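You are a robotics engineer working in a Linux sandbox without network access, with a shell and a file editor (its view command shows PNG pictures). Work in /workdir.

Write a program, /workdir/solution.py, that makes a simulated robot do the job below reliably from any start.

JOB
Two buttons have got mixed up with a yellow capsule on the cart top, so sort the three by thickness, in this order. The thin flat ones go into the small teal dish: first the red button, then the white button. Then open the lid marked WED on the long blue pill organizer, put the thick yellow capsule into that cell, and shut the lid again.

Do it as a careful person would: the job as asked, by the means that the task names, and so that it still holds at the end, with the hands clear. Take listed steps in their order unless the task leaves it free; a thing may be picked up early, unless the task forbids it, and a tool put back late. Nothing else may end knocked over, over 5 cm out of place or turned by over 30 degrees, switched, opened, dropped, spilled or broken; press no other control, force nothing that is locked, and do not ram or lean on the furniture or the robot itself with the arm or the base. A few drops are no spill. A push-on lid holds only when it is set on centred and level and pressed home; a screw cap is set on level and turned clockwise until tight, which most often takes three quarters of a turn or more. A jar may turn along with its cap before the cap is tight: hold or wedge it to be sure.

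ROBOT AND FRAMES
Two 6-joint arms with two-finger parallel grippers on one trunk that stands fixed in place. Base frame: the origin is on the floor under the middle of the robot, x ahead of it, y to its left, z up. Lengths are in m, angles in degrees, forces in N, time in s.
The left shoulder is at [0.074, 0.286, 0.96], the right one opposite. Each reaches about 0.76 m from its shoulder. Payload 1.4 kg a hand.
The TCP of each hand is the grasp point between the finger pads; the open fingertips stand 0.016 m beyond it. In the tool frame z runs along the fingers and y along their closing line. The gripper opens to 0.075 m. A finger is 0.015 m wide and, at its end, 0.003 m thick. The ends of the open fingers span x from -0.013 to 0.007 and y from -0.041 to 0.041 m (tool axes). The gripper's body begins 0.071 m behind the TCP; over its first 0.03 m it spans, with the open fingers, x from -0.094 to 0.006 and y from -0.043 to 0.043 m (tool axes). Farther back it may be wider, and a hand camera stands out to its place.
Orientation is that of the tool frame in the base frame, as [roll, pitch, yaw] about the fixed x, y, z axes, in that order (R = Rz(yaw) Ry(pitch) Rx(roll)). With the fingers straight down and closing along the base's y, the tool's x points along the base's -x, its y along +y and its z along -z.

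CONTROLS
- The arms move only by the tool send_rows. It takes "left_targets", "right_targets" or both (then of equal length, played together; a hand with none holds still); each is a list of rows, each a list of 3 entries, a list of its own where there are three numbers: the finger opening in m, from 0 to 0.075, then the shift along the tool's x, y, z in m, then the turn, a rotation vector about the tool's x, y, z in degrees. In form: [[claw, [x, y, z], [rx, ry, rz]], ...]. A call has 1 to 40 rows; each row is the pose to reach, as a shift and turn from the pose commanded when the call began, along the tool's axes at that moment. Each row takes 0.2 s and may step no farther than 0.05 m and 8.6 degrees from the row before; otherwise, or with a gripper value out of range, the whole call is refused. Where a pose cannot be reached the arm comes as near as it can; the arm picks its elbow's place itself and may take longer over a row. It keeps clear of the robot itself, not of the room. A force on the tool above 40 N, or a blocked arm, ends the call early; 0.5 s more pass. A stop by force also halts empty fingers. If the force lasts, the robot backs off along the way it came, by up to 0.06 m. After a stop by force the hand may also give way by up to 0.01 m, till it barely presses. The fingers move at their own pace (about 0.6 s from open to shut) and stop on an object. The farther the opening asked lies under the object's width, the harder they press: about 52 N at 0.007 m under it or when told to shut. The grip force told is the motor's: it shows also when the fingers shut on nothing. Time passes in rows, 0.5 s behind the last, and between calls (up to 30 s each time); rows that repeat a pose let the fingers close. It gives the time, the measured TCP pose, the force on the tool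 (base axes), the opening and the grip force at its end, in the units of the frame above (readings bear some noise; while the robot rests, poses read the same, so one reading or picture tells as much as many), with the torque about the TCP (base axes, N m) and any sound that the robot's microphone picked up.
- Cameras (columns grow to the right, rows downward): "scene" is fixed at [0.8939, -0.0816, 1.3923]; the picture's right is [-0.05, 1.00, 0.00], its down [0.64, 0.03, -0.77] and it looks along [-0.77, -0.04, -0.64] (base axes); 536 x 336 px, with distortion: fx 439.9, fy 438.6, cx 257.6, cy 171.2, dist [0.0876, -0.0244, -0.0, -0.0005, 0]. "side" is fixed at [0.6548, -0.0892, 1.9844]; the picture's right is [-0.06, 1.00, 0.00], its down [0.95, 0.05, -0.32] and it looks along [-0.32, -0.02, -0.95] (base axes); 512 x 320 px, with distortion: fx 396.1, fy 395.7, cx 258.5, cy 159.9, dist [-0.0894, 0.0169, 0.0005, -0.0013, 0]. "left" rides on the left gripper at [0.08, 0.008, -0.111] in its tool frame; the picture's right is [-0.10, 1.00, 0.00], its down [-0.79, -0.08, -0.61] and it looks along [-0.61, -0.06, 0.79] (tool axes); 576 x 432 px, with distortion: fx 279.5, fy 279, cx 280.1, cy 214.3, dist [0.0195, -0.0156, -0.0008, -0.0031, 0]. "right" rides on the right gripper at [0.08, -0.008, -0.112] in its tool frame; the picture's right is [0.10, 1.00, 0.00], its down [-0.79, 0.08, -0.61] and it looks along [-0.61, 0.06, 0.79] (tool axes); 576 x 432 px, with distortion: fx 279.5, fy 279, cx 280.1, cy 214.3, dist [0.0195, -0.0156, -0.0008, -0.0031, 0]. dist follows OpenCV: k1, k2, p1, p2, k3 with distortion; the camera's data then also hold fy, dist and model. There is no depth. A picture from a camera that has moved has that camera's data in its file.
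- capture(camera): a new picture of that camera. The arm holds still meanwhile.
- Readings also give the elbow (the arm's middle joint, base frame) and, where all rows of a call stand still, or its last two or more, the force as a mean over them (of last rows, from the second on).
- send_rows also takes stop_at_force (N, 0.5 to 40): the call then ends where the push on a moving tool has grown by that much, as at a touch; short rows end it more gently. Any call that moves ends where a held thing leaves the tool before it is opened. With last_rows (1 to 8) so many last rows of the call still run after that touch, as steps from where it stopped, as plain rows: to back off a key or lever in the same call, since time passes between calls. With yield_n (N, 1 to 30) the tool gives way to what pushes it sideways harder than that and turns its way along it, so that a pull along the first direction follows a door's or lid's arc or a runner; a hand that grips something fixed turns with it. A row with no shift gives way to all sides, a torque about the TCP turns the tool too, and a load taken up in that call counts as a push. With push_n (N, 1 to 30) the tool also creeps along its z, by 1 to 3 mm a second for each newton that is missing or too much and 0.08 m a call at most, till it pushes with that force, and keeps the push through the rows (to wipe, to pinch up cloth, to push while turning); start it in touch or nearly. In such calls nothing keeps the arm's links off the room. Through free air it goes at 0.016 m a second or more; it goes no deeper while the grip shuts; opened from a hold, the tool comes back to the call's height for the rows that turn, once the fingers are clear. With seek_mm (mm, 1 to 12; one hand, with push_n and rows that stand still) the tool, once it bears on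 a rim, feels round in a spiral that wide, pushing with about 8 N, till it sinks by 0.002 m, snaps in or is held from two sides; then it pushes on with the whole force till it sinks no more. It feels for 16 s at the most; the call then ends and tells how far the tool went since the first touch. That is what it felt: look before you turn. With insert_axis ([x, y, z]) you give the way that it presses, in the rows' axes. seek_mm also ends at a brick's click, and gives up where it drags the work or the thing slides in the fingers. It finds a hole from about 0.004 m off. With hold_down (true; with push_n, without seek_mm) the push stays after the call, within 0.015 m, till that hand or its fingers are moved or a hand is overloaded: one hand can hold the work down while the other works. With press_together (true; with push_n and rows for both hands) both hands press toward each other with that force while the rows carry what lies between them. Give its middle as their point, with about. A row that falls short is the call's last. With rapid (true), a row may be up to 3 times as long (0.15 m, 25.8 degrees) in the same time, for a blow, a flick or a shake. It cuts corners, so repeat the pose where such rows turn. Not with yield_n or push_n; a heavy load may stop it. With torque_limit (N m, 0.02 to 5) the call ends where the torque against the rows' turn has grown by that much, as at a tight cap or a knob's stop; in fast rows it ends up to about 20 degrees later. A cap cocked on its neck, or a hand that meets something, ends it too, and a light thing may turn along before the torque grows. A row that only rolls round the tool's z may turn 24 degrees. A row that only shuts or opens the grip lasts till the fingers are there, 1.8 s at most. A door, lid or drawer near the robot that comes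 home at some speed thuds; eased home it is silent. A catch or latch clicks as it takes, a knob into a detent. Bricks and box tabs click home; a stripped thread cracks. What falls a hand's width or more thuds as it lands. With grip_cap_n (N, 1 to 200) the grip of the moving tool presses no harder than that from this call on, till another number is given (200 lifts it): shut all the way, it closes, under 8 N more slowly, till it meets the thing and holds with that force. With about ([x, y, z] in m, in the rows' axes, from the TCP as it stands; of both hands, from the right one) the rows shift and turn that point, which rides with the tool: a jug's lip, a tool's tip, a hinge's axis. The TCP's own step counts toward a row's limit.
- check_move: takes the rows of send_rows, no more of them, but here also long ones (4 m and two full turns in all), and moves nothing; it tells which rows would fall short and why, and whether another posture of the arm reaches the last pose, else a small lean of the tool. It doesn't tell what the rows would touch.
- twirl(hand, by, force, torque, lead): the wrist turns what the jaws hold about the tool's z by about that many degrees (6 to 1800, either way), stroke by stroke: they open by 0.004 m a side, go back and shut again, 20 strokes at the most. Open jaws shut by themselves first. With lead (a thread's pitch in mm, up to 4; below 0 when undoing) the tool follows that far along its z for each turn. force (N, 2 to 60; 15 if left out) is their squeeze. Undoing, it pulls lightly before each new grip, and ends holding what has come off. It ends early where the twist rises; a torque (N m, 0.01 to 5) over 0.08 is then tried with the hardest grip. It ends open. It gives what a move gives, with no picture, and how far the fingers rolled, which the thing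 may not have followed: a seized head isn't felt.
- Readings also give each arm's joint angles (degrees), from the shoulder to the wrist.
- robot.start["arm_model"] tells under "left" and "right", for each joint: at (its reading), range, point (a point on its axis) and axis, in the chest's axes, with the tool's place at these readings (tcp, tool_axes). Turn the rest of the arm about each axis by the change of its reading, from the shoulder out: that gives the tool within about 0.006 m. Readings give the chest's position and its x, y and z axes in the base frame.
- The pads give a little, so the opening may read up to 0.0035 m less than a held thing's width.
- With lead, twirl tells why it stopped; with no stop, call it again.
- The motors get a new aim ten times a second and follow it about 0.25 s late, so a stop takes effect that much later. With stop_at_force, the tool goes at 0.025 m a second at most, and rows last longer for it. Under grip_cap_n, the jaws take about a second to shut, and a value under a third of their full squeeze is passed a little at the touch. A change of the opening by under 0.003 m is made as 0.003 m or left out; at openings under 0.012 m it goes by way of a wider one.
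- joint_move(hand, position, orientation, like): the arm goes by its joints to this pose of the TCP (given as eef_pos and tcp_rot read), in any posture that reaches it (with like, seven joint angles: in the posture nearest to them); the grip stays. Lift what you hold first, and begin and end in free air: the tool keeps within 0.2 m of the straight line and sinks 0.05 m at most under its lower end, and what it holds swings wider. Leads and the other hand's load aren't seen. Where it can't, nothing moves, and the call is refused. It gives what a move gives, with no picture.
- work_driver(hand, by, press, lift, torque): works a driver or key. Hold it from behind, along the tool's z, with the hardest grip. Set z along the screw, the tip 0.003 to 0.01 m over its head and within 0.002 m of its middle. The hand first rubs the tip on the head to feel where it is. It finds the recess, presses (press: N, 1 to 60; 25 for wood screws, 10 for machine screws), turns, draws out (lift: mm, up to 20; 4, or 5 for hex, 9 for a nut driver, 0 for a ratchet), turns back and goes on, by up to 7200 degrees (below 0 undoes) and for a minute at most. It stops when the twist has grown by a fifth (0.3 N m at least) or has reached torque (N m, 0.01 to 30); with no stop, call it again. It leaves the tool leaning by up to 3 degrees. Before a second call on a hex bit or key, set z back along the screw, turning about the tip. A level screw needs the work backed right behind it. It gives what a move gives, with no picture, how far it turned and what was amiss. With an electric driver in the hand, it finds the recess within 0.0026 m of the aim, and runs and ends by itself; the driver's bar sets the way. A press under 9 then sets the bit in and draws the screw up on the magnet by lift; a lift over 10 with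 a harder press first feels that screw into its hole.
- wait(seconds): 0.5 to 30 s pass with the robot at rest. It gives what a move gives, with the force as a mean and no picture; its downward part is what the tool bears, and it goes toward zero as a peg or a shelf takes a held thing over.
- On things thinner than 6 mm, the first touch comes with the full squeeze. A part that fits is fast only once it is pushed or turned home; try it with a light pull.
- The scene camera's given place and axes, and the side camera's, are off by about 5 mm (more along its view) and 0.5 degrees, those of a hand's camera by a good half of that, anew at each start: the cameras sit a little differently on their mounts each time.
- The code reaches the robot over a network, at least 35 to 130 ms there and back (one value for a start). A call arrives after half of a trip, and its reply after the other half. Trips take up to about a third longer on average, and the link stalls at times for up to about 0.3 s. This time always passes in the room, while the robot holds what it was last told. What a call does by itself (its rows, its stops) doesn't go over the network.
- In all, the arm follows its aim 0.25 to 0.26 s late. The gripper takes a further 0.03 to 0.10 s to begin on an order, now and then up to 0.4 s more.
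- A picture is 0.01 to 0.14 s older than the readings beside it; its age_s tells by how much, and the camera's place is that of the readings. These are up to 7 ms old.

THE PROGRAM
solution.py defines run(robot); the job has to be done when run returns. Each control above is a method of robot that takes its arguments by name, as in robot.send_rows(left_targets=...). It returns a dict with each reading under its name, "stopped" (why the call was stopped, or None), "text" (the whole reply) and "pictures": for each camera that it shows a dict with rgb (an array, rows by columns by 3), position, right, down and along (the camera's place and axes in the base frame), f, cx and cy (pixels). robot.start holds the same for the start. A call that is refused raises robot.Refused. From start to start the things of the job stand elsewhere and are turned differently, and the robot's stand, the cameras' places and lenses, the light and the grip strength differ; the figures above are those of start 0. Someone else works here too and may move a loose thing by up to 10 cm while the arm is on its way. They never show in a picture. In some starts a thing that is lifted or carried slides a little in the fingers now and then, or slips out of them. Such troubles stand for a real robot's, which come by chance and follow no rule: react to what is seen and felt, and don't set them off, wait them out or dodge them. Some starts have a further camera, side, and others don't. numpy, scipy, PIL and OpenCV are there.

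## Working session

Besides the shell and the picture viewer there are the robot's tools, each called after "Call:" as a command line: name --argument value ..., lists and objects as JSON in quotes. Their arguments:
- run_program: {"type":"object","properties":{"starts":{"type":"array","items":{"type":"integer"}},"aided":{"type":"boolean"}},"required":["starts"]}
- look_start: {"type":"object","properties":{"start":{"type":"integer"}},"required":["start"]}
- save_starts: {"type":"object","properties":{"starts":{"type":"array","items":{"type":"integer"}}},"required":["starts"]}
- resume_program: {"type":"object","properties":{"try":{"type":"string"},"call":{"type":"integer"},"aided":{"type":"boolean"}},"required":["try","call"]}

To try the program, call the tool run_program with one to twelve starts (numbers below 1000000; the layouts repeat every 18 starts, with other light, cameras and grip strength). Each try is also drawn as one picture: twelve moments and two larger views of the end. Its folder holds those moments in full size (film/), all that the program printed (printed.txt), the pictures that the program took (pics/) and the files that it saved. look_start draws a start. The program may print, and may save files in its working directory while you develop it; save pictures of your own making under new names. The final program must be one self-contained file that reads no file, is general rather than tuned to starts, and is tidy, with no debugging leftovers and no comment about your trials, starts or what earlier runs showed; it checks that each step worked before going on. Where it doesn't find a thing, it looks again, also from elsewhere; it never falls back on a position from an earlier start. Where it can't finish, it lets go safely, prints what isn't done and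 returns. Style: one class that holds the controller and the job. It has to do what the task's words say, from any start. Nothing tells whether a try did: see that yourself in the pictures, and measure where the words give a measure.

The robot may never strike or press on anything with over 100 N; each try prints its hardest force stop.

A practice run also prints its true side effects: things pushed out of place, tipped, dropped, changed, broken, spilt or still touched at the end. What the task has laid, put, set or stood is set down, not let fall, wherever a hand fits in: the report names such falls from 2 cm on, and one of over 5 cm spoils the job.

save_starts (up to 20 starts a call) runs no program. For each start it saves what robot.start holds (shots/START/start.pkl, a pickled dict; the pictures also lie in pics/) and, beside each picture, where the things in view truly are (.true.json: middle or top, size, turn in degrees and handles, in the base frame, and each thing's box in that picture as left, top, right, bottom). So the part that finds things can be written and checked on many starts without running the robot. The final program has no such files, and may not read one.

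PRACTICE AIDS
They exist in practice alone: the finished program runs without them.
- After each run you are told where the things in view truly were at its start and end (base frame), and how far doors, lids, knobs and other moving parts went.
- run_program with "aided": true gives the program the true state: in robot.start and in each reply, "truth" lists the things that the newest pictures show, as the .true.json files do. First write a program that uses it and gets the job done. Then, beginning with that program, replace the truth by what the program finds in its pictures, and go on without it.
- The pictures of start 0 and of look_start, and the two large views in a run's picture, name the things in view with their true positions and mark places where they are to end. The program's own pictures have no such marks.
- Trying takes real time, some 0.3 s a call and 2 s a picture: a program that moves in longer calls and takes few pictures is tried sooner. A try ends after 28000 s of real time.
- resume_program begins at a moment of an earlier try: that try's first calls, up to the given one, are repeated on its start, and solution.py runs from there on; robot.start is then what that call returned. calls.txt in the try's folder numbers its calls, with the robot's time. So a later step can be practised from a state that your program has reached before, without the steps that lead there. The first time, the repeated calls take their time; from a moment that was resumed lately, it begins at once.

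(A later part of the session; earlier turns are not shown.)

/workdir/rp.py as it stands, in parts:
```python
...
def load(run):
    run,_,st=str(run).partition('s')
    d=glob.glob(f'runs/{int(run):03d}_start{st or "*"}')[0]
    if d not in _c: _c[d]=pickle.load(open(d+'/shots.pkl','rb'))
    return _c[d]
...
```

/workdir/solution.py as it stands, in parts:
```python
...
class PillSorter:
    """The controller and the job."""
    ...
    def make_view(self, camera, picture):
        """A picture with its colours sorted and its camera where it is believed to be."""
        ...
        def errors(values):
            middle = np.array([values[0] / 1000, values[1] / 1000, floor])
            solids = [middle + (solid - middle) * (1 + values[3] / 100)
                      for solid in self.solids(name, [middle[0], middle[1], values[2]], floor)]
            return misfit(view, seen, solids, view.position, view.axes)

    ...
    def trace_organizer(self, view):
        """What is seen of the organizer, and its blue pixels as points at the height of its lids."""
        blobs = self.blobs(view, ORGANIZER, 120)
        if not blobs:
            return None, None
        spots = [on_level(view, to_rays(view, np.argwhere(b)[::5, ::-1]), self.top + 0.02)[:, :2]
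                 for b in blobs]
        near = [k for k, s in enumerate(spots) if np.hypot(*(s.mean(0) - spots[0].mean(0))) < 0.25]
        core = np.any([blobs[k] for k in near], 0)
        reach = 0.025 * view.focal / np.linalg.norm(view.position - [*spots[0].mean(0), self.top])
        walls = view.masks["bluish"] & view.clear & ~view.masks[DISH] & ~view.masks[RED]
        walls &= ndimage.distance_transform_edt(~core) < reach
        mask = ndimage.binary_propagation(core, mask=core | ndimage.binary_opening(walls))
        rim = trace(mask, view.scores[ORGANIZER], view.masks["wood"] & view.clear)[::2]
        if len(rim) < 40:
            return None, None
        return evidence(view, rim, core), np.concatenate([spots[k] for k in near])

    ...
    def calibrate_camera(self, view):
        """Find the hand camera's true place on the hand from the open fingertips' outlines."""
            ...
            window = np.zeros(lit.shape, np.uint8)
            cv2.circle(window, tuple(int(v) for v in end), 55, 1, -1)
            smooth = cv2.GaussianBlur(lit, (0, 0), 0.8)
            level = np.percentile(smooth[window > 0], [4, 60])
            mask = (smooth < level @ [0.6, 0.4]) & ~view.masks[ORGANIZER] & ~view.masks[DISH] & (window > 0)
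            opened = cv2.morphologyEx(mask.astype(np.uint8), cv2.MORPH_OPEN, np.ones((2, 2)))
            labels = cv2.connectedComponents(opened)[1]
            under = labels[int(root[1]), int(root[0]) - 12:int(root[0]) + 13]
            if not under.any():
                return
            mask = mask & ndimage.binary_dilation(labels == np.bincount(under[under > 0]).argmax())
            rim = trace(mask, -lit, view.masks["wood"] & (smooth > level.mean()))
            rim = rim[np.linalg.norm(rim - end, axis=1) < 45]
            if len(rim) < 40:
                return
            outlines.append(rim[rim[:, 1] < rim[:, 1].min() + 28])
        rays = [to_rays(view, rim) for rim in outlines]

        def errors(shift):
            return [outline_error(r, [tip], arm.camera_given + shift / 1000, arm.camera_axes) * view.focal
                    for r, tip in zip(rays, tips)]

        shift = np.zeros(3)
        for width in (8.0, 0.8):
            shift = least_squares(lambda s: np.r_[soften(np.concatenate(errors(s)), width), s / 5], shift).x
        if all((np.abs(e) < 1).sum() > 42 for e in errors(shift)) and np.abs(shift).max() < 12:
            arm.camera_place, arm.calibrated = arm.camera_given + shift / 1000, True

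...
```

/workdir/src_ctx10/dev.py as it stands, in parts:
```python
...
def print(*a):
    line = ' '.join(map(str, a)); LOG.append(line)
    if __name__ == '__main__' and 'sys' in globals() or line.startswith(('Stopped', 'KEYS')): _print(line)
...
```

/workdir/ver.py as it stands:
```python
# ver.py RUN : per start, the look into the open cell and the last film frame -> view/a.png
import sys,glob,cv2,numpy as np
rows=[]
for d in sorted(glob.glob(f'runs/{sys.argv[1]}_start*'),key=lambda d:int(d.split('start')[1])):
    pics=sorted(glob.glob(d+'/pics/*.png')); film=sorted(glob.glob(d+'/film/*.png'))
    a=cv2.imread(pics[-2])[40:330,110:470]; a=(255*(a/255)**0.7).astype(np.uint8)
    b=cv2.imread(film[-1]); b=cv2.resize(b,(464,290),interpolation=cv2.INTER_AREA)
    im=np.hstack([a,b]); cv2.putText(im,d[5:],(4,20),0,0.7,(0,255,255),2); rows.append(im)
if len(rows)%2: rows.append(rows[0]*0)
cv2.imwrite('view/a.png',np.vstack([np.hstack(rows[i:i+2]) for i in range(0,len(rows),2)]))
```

```bash
cd /workdir && python3 ver.py 057 && for d in runs/057_start*; do echo "$d: $(cat $d/printed.txt | tr '\n' '|' | cut -c1-300)"; done; head -c 900 runs/057_start600001/calls.txt; echo; grep -n -i -E "stop|click|thud|held" runs/057_start600001/calls.txt | cut -c1-220 | head -20
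```

```text
runs/057_start1009: 
runs/057_start20462: 
runs/057_start31337: 
runs/057_start454545: 
runs/057_start600001: 
runs/057_start78: 
runs/057_start79: 
runs/057_start80: 
runs/057_start81: 
runs/057_start82: 
runs/057_start83: 
runs/057_start987654: 
1 5.2 s send_rows
2 10.3 s send_rows
3 10.4 s capture
4 12.5 s send_rows
5 16.8 s send_rows
6 16.9 s capture
7 22.4 s send_rows
8 22.5 s capture
9 26.6 s send_rows
10 30.9 s send_rows
11 31.0 s capture
12 35.2 s send_rows
13 35.3 s capture
14 37.7 s send_rows
15 39.7 s send_rows
16 42.1 s send_rows
17 44.4 s send_rows
18 44.5 s capture
19 49.5 s send_rows
20 53.8 s send_rows
21 53.9 s capture
22 56.7 s send_rows
23 58.4 s send_rows
24 60.0 s send_rows
25 62.0 s send_rows
26 63.4 s send_rows
27 65.9 s send_rows
28 70.4 s send_rows
29 70.5 s capture
30 76.3 s send_rows
31 76.4 s capture
32 80.1 s send_rows
33 84.4 s send_rows
34 84.5 s capture
35 87.8 s send_rows
36 88.0 s capture
37 90.7 s send_rows
38 92.3 s send_rows
39 94.0 s send_rows
40 96.0 s send_rows
41 97.8 s send_rows
42 98.6 s joint_move
43 100.8 s send_rows
44 103.1 s send_rows
45 103.2 s capture
46 108.7 s send_rows
47 109.0 
```

View /workdir/view/a.png

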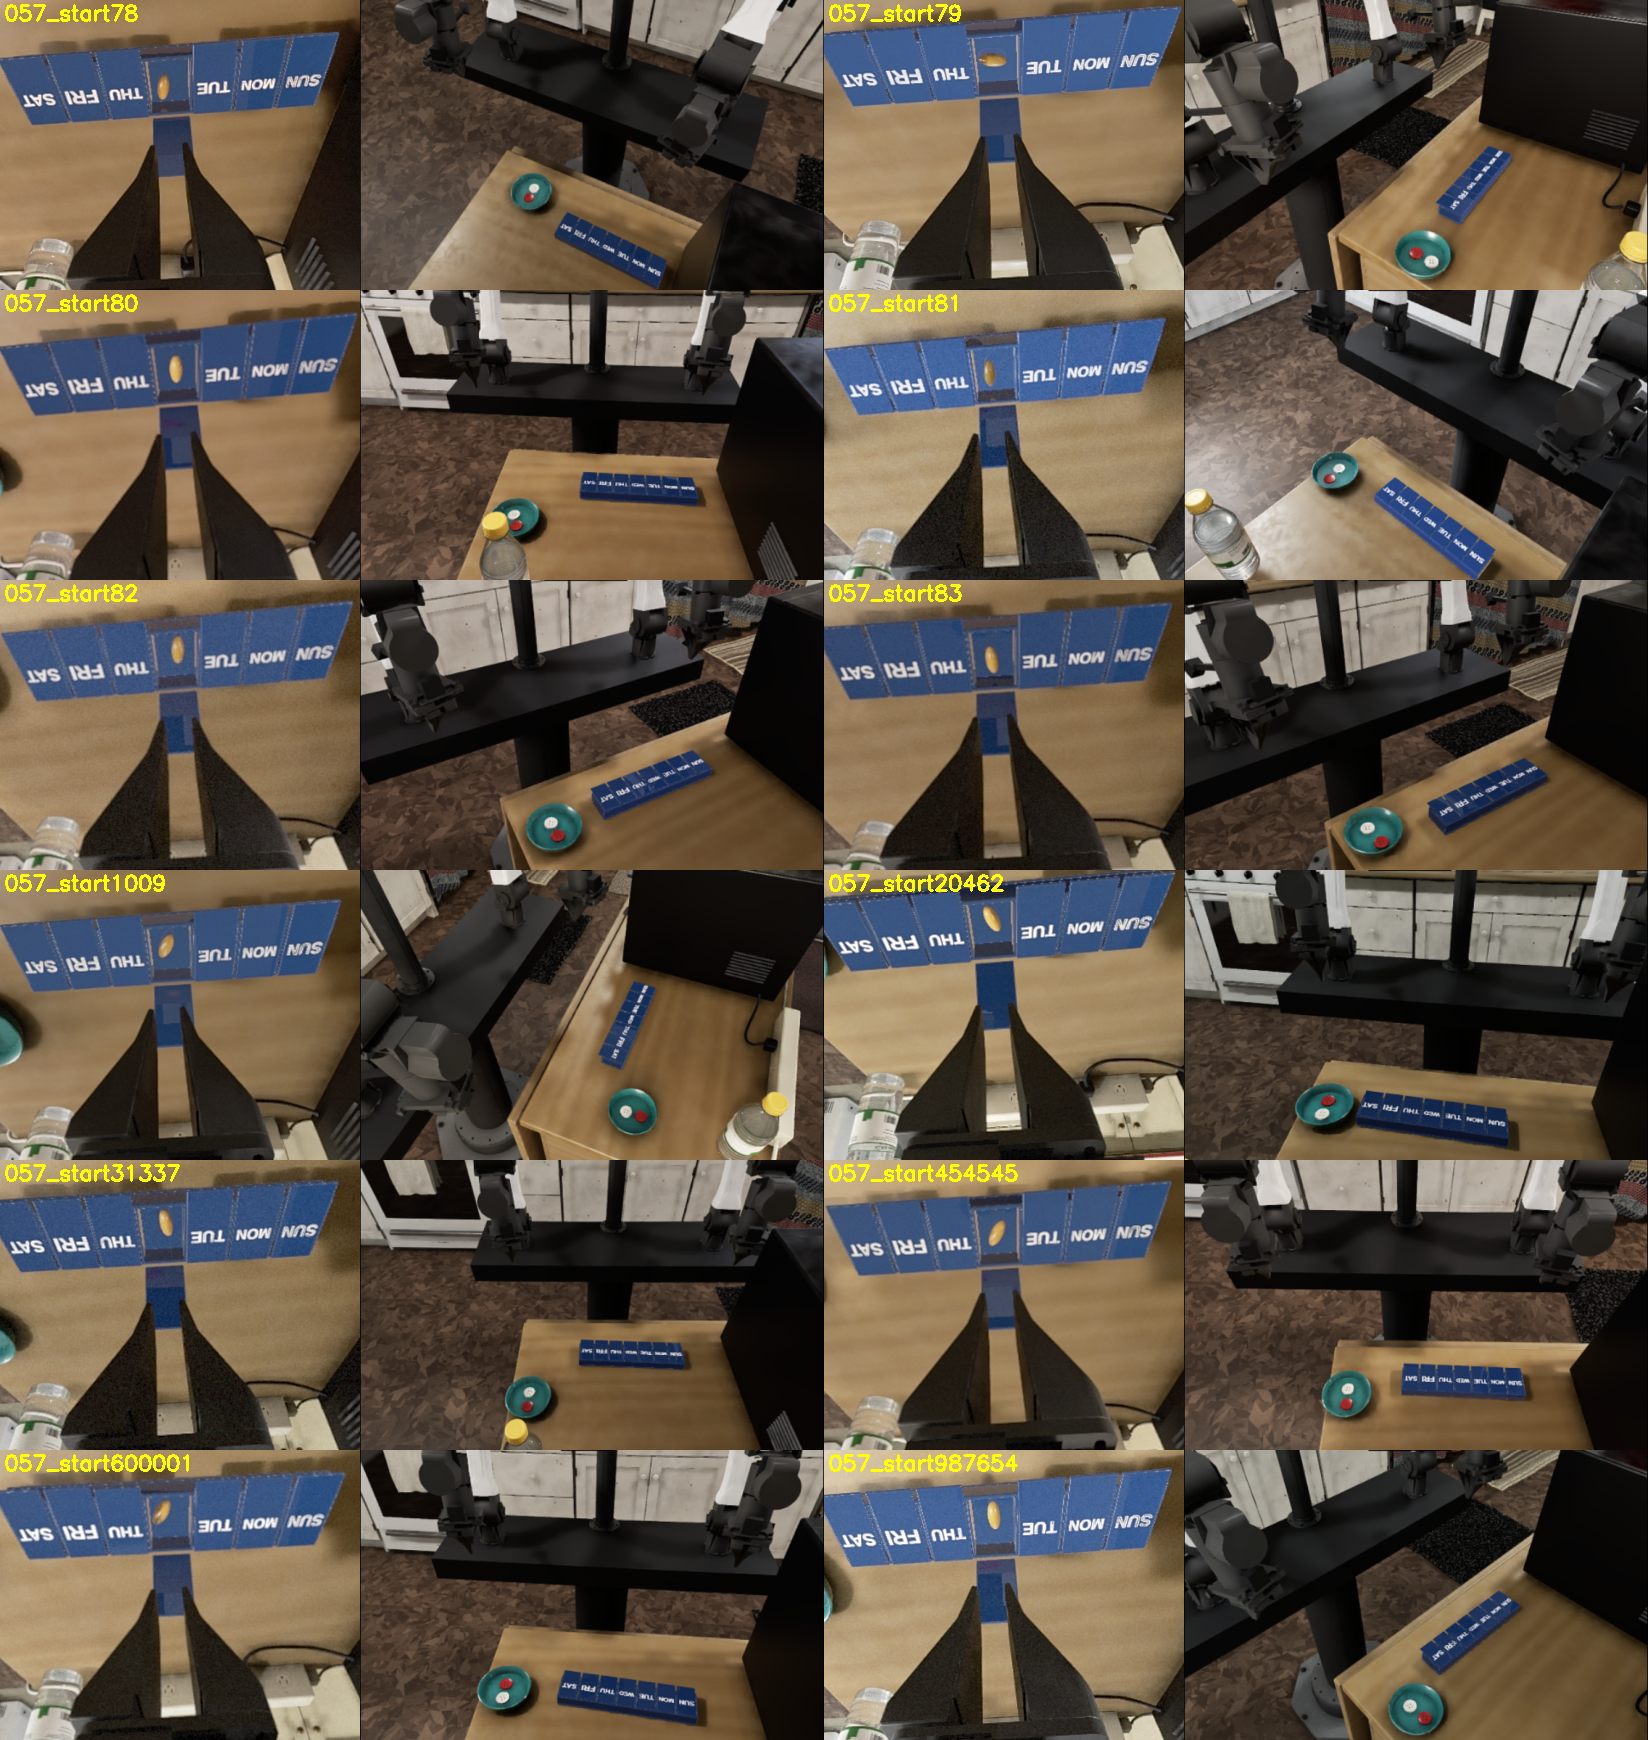

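```bash
cd /workdir && ls runs/057_start79/pics | tail -14 | tr '\n' ' '; python3 - <<'E'
import glob,cv2,numpy as np
pics=sorted(glob.glob('runs/057_start79/pics/*.png'))[-8:]
t=[]
for p in pics:
    a=cv2.imread(p)
    if p==pics[-2]: c=a[60:140,235:325]
    else: c=a[110:290,190:392]
    c=cv2.resize(c,(450,400),interpolation=cv2.INTER_CUBIC); c=(255*(c/255)**0.7).astype(np.uint8)
    cv2.putText(c,p.split('/')[-1],(4,20),0,0.6,(0,255,255),2); t.append(c)
cv2.imwrite('view/b.png',np.vstack([np.hstack(t[:4]),np.hstack(t[4:])]))
E
sed -n 95,159p runs/057_start79/calls.txt | awk '{printf "%s:%s ", $1, $4}'
```

```text
146_left.json 146_left.png 158_left.json 158_left.png 160_left.json 160_left.png 163_left.json 163_left.png 173_left.json 173_left.png 175_left.json 175_left.png 182_left.json 182_left.png 95:send_rows 96:send_rows 97:send_rows 98:capture 99:send_rows 100:send_rows 101:send_rows 102:send_rows 103:send_rows 104:joint_move 105:send_rows 106:send_rows 107:send_rows 108:send_rows 109:capture 110:send_rows 111:capture 112:send_rows 113:send_rows 114:capture 115:send_rows 116:capture 117:send_rows 118:send_rows 119:send_rows 120:send_rows 121:send_rows 122:send_rows 123:send_rows 124:send_rows 125:send_rows 126:send_rows 127:capture 128:send_rows 129:capture 130:send_rows 131:capture 132:send_rows 133:send_rows 134:send_rows 135:send_rows 136:send_rows 137:send_rows 138:send_rows 139:send_rows 140:capture 141:send_rows 142:capture 143:send_rows 144:send_rows 145:send_rows 146:send_rows 147:send_rows 148:capture 149:send_rows 150:send_rows 151:send_rows 152:send_rows 153:send_rows 154:send_rows 155:send_rows 156:send_rows 157:send_rows 158:send_rows 159:send_rows 
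```

View /workdir/view/b.png

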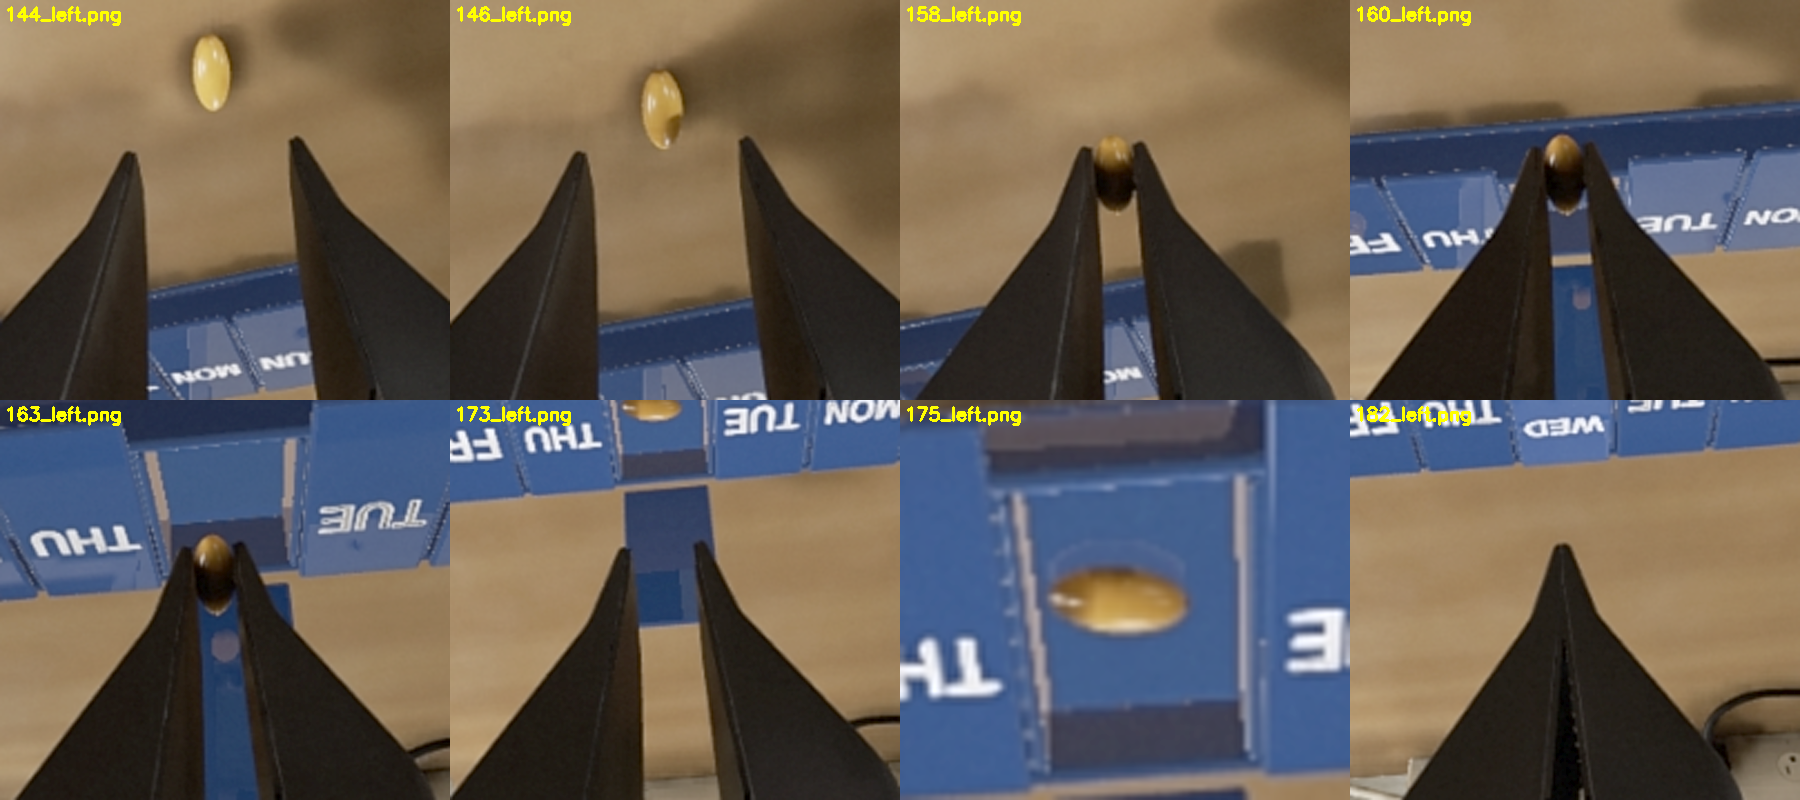

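```bash
cd /workdir; for d in runs/056_start* runs/057_start*; do echo -n "${d##*start}:$(ls $d/pics/*.png | wc -l)p/$(grep -c wait $d/calls.txt)w "; done; echo; cat > sheet.py <<'E'
import sys,glob,cv2,numpy as np
rows=[]
for r in sys.argv[1:]:
    a,s=r.split('s'); pics=[p for p in sorted(glob.glob(f'runs/0{a}_start{s}/pics/*.png')) if not p.split('/')[-1].startswith('000')]
    t=[]
    for p in pics:
        im=cv2.imread(p)[40:280,150:420]; im=cv2.resize(im,(100,89),interpolation=cv2.INTER_AREA); im=(255*(im/255)**0.75).astype(np.uint8)
        n=p.split('/')[-1]; cv2.putText(im,n[:3]+n[4],(1,87),0,0.35,(0,255,255),1); t.append(im)
    cv2.putText(t[0],s,(1,16),0,0.6,(0,0,255),2)
    while len(t)%18: t.append(t[0]*0)
    rows+= [np.hstack(t[i:i+18]) for i in range(0,len(t),18)]+[np.full((6,1800,3),255,np.uint8)]
cv2.imwrite('view/b.png',np.vstack(rows))
E
python3 sheet.py 56s66 56s68 56s69 56s70 56s74
```

```text
66:41p/1w 67:39p/2w 68:42p/0w 69:45p/3w 70:40p/1w 71:36p/0w 72:36p/1w 73:36p/1w 74:50p/3w 75:44p/0w 76:36p/1w 77:44p/0w 1009:36p/1w 20462:42p/1w 31337:37p/0w 454545:36p/1w 600001:36p/2w 78:39p/1w 79:36p/1w 80:36p/2w 81:39p/1w 82:37p/1w 83:38p/1w 987654:36p/1w 
```

View /workdir/view/b.png

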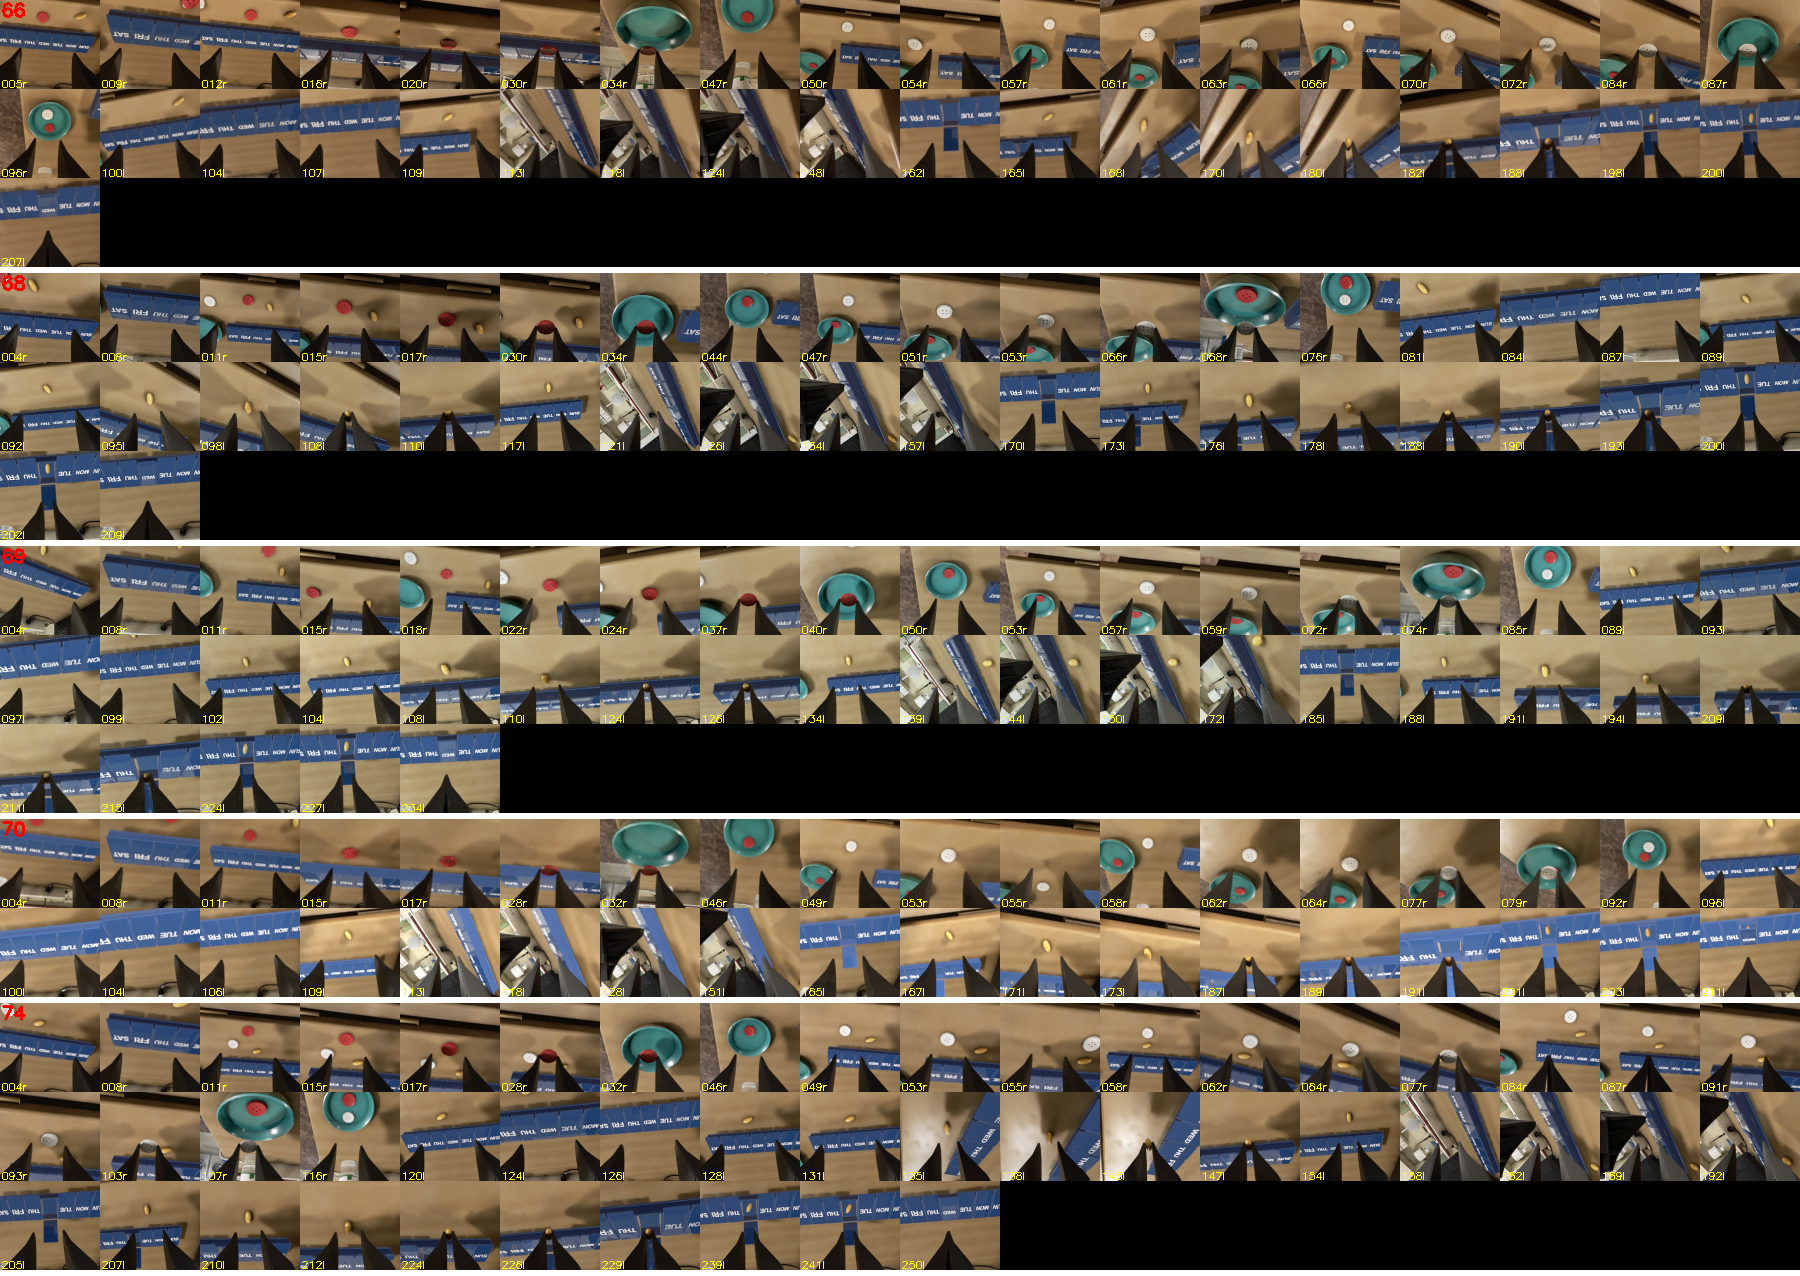

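```bash
cd /workdir && python3 sheet.py 56s75 56s77 57s20462 56s67 57s78 57s81 57s83; for r in 056_start67 057_start600001; do grep -n -B1 -A1 wait runs/$r/calls.txt | tr '\n' ';'; echo; done; cmp solution.py final_v3.py && echo same
```

```text
94-94 231.7 s send_rows;95:95 232.7 s wait;96-96 233.4 s joint_move;--;161-161 381.3 s send_rows;162:162 382.4 s wait;163-163 383.1 s joint_move;
92-92 227.9 s send_rows;93:93 229.0 s wait;94-94 229.8 s joint_move;--;160-160 383.8 s send_rows;161:161 384.9 s wait;162-162 385.7 s joint_move;
same
```

View /workdir/view/b.png

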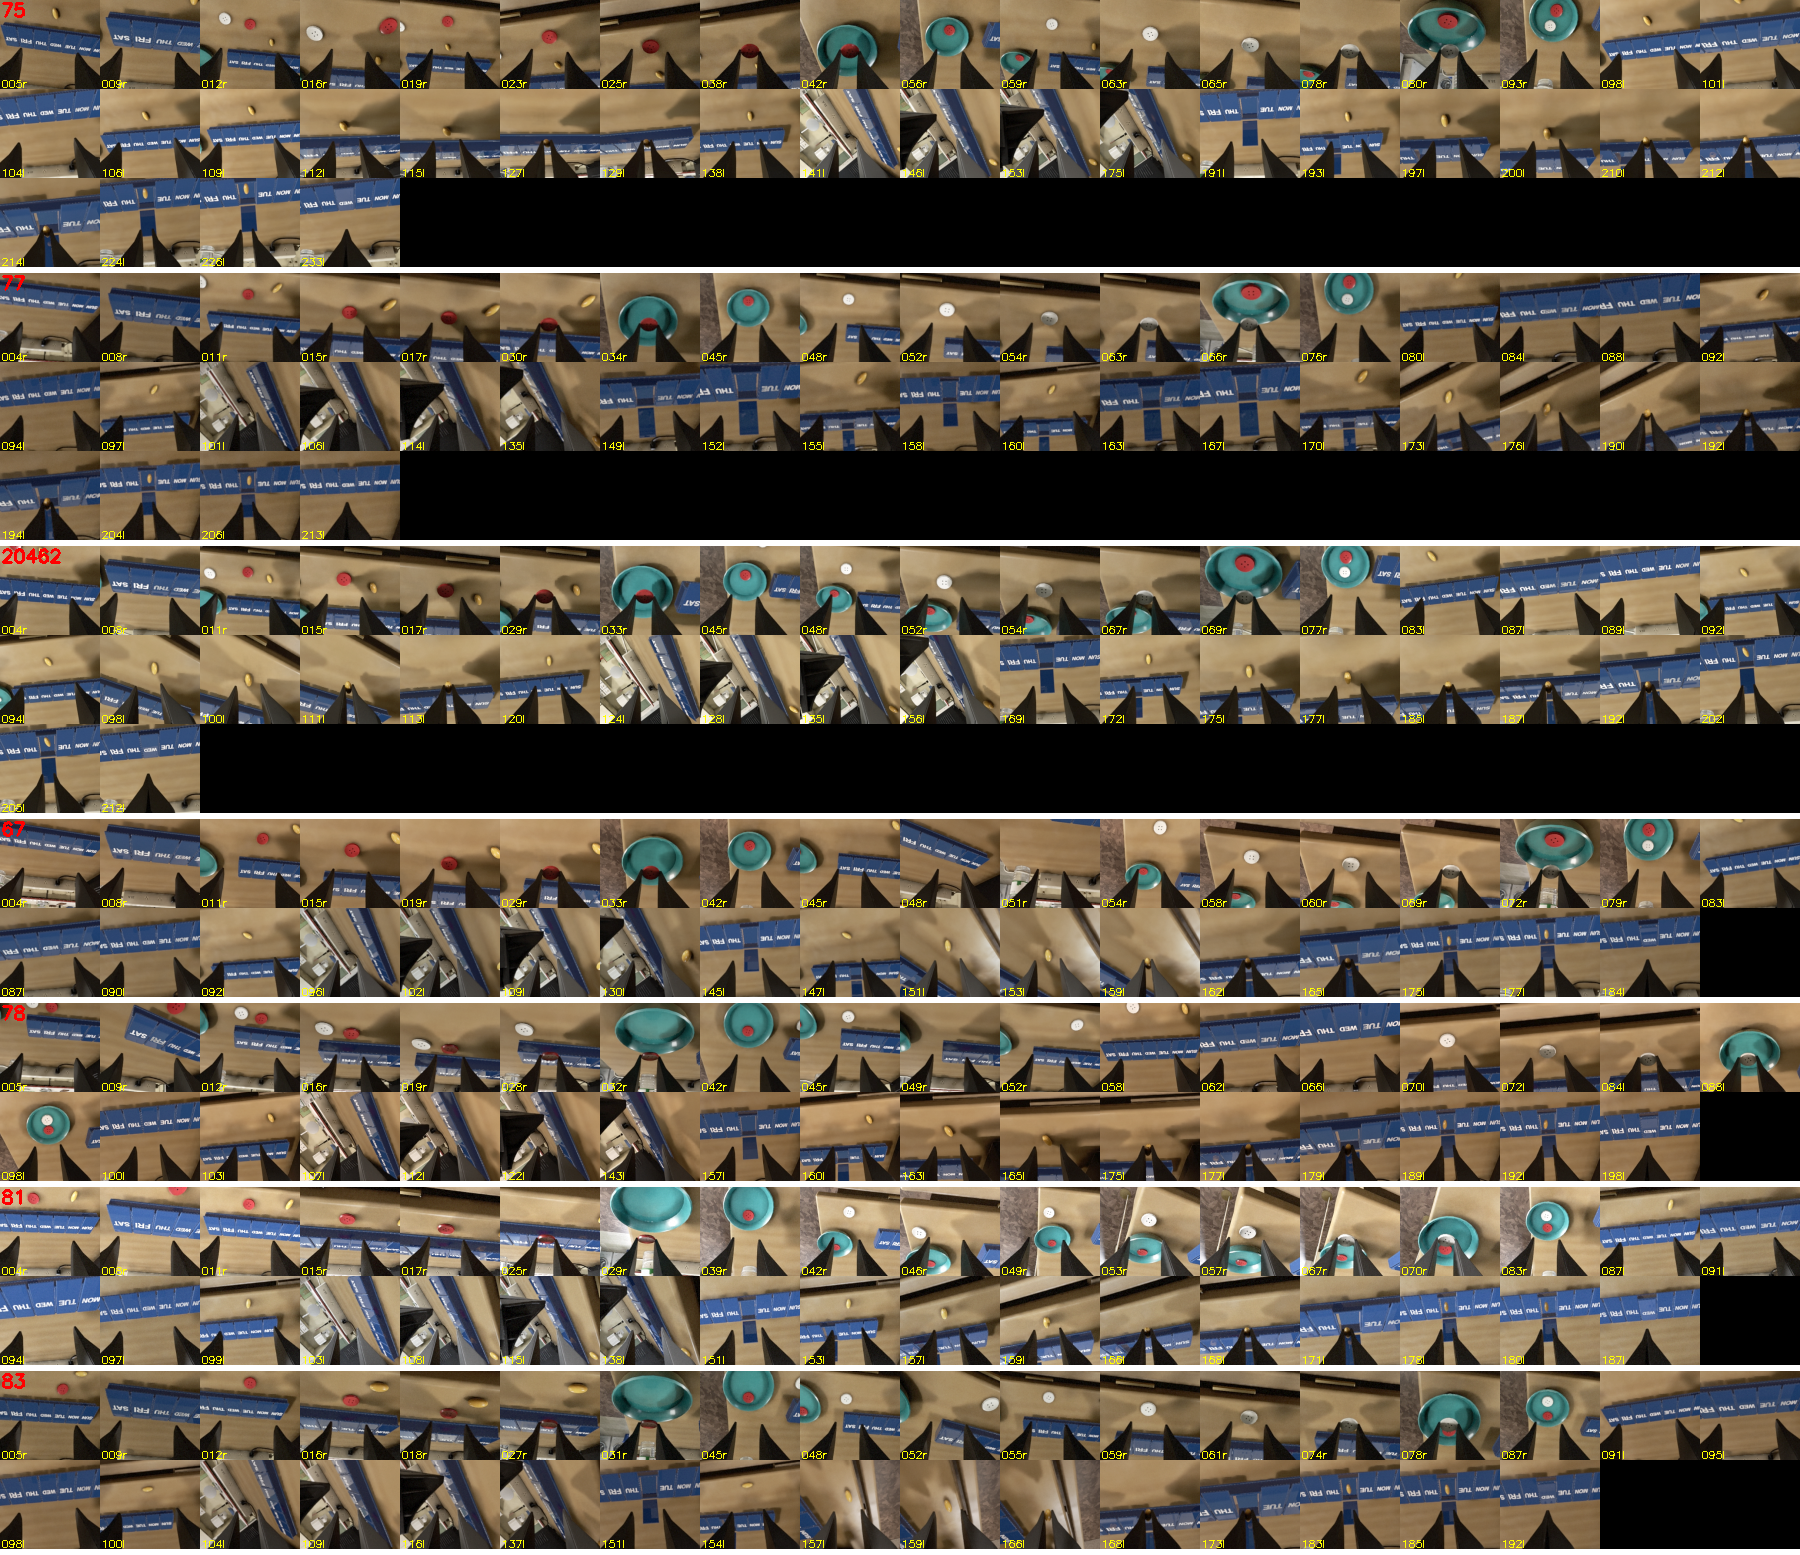

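```bash
cd /workdir && cat rp.py | head -60; python3 - <<'E'
import glob,cv2,numpy as np
t=[]
for n in ('097','152','155','158','160','163','167','170'):
    a=cv2.imread(f'runs/056_start77/pics/{n}_left.png'); a=cv2.resize(a,(432,324),interpolation=cv2.INTER_AREA)
    cv2.putText(a,n,(4,20),0,0.6,(0,255,255),2); t.append(a)
cv2.imwrite('view/b.png',np.vstack([np.hstack(t[:4]),np.hstack(t[4:])]))
E
```

```text
# rp.py run:n ... replays looks offline with the current vision code -> view/a.png ; run:all prints all
import sys,glob,copy
src=''.join(open(f).read() for f in ['src/a_head.py','src/a_init.py','src/b_vision.py','src/c_motion.py']+sorted(glob.glob('src/[de]_*.py'))+['src/dev.py'])
exec(src)
from mont import mont
_c={}
def load(run):
    run,_,st=str(run).partition('s')
    d=glob.glob(f'runs/{int(run):03d}_start{st or "*"}')[0]
    if d not in _c: _c[d]=pickle.load(open(d+'/shots.pkl','rb'))
    return _c[d]
def restore(run,n):
    S,shots,M=load(run)
    n,cam,pic,before,truth,args=[s for s in shots if s[0]==int(n)][-1]
    c=PillSorter(SimpleNamespace(start=S)); c.__dict__.update(copy.deepcopy(before))
    return c,c.make_view(cam,pic),truth,args
def report(c,v,truth):
    line=f'{v.camera} err {c.error[v.camera]} {"A" if v.anchored else ""}'
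    tr=lambda k:[t for t in truth if t['name'].endswith(k)]
    off=(c.things[ORGANIZER][:2]-tr('organizer')[0]['centre'][:2])*1000 if tr('organizer') else 0
    for name in v.found:
        T=tr(KEY[name]); line+=' '+name[:3]
        if T:
            t=min(T,key=lambda t:np.hypot(*(c.things[name][:2]-t['centre'][:2])))
            line+=f"{(c.things[name][:2]-t['centre'][:2])*1000-off*(name!=ORGANIZER)}"
    return line
if __name__=='__main__':
    ims=[]
    for a in sys.argv[1:]:
        run,n=a.split(':')
        for k in ([s[0] for s in load(run)[1]] if n=='all' else n.split(',')):
            c,v,truth,args=restore(run,k)
            c.measure(v,*args); print(run,k,report(c,v,truth))
            if n!='all':
                for x in getattr(v,'debug',[]): print('    ',x[0],x[1]*[1000,1000,1],np.round(x[2:],2).tolist())
                ims.append(cv2.resize(overlay(c,v,title=f'{run}:{k}'),None,fx=.65,fy=.65,interpolation=cv2.INTER_AREA))
    if ims: cv2.imwrite('view/a.png',mont(ims,2))
```

View /workdir/view/b.png

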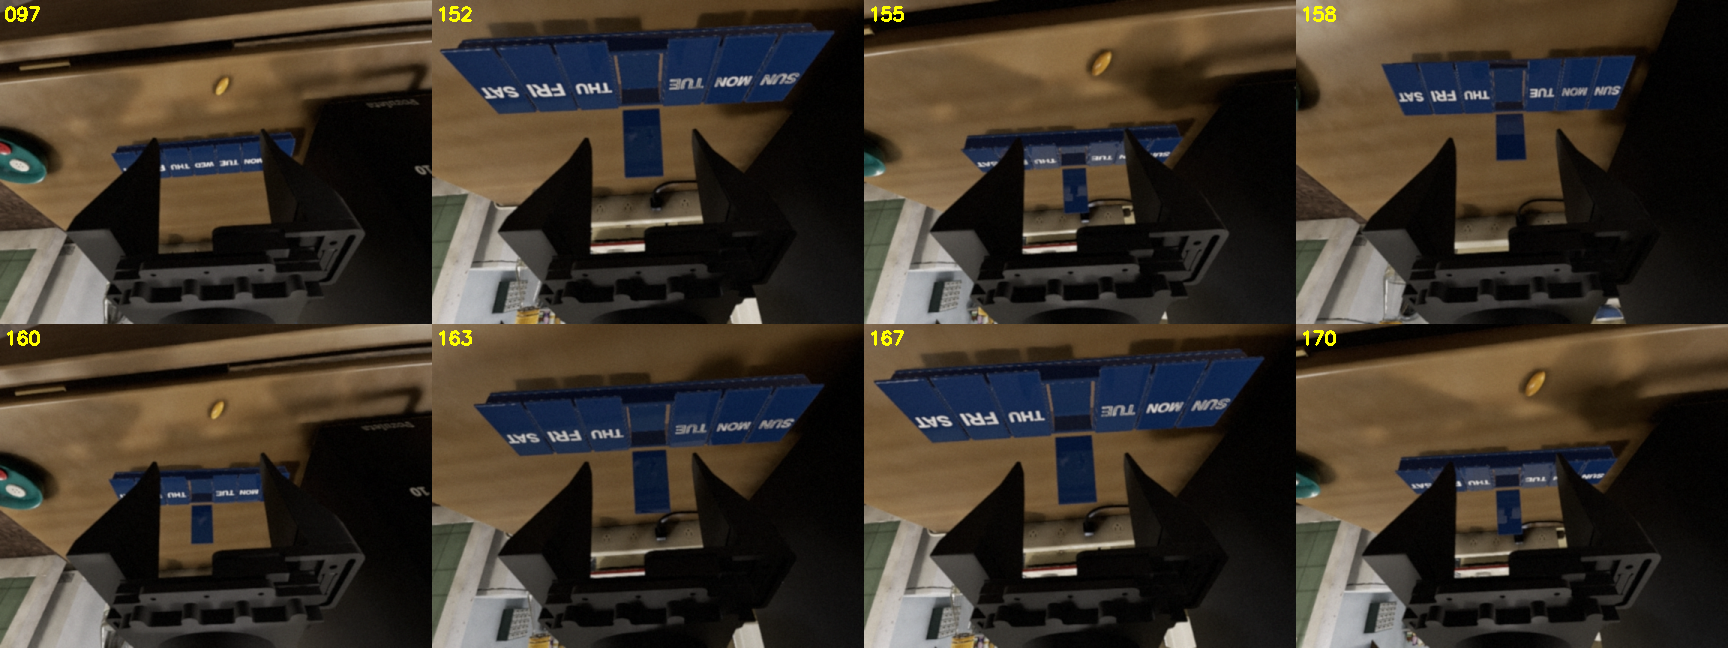

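Call:
save_starts --starts '[77]'

```text
shots/77: start.pkl, pics/000_scene.true.json, pics/000_right.true.json, pics/000_left.true.json, pics/000_side.true.json
```

```bash
cd /workdir && cat runs/056_start77/pics/152_left.json | head -c 700
```

```text
{"position": [0.3688, 0.1029, 0.9487], "right": [0.1233, 0.9915, 0.0417], "down": [0.4253, -0.0908, 0.9005], "along": [0.8966, -0.0933, -0.4329], "f": 279.5, "cx": 280.1, "cy": 214.3, "fy": 279.0, "dist": [0.0195, -0.0156, -0.0008, -0.0031, 0], "model": "radial", "age_s": 0.035}
```

```bash
cd /workdir && cat > cal77.py <<'E'
import sys,glob,json,pickle,numpy as np,cv2
src=open(sys.argv[1]).read()
src=src.replace("            if not under.any():\n                return\n","            if not under.any():\n                print('   no under'); return\n")
src=src.replace("            if len(rim) < 40:\n                return\n            outlines","            DBG.append((mask,rim))\n            if len(rim) < 40:\n                print('   short rim',len(rim)); return\n            outlines")
src=src.replace("        if all((np.abs(e) < 1).sum() > 42","        print('   shift',shift.round(1),[((np.abs(e)<1).sum(),len(e)) for e in errors(shift)])\n        if all((np.abs(e) < 1).sum() > 42")
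DBG=[]; exec(src)
S=pickle.load(open('shots/77/start.pkl','rb'))
ims=[]
for n in ('084','088','092','149','152','155','163','167','170'):
    c=PillSorter(SimpleNamespace(start=S))
    p=json.load(open(f'runs/056_start77/pics/{n}_left.json')); p['rgb']=cv2.imread(f'runs/056_start77/pics/{n}_left.png')[...,::-1].copy()
    v=c.make_view('left',p); print(n); DBG.clear(); c.calibrate_camera(v)
    im=(255*(p['rgb'][...,::-1]/255)**0.6).astype(np.uint8); im=cv2.resize(im,None,fx=2,fy=2)
    for m,r in DBG:
        for q in r: cv2.circle(im,tuple(int(round(2*x+.5)) for x in q),1,(0,255,0),-1)
    im=im[280:540,300:860].copy(); cv2.putText(im,n,(4,20),0,0.6,(0,255,255),2); ims.append(im)
cv2.imwrite('view/b.png',np.vstack([np.hstack(ims[i:i+3]) for i in (0,3,6)]))
E
python3 cal77.py solution.py
```

```text
084
   shift [ 2.   2.4 -3.2] [(np.int64(56), 56), (np.int64(30), 41)]
088
   shift [ 1.6  2.2 -2.2] [(np.int64(56), 56), (np.int64(41), 55)]
092
   short rim 15
149
   shift [ 2.   2.4 -3.2] [(np.int64(56), 56), (np.int64(30), 42)]
152
   shift [ 1.8  2.3 -2.9] [(np.int64(56), 56), (np.int64(32), 45)]
155
   short rim 12
163
   shift [ 1.9  2.5 -3.2] [(np.int64(56), 56), (np.int64(29), 42)]
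167
   shift [ 1.8  2.3 -2.9] [(np.int64(56), 56), (np.int64(33), 49)]
170
   short rim 15
```

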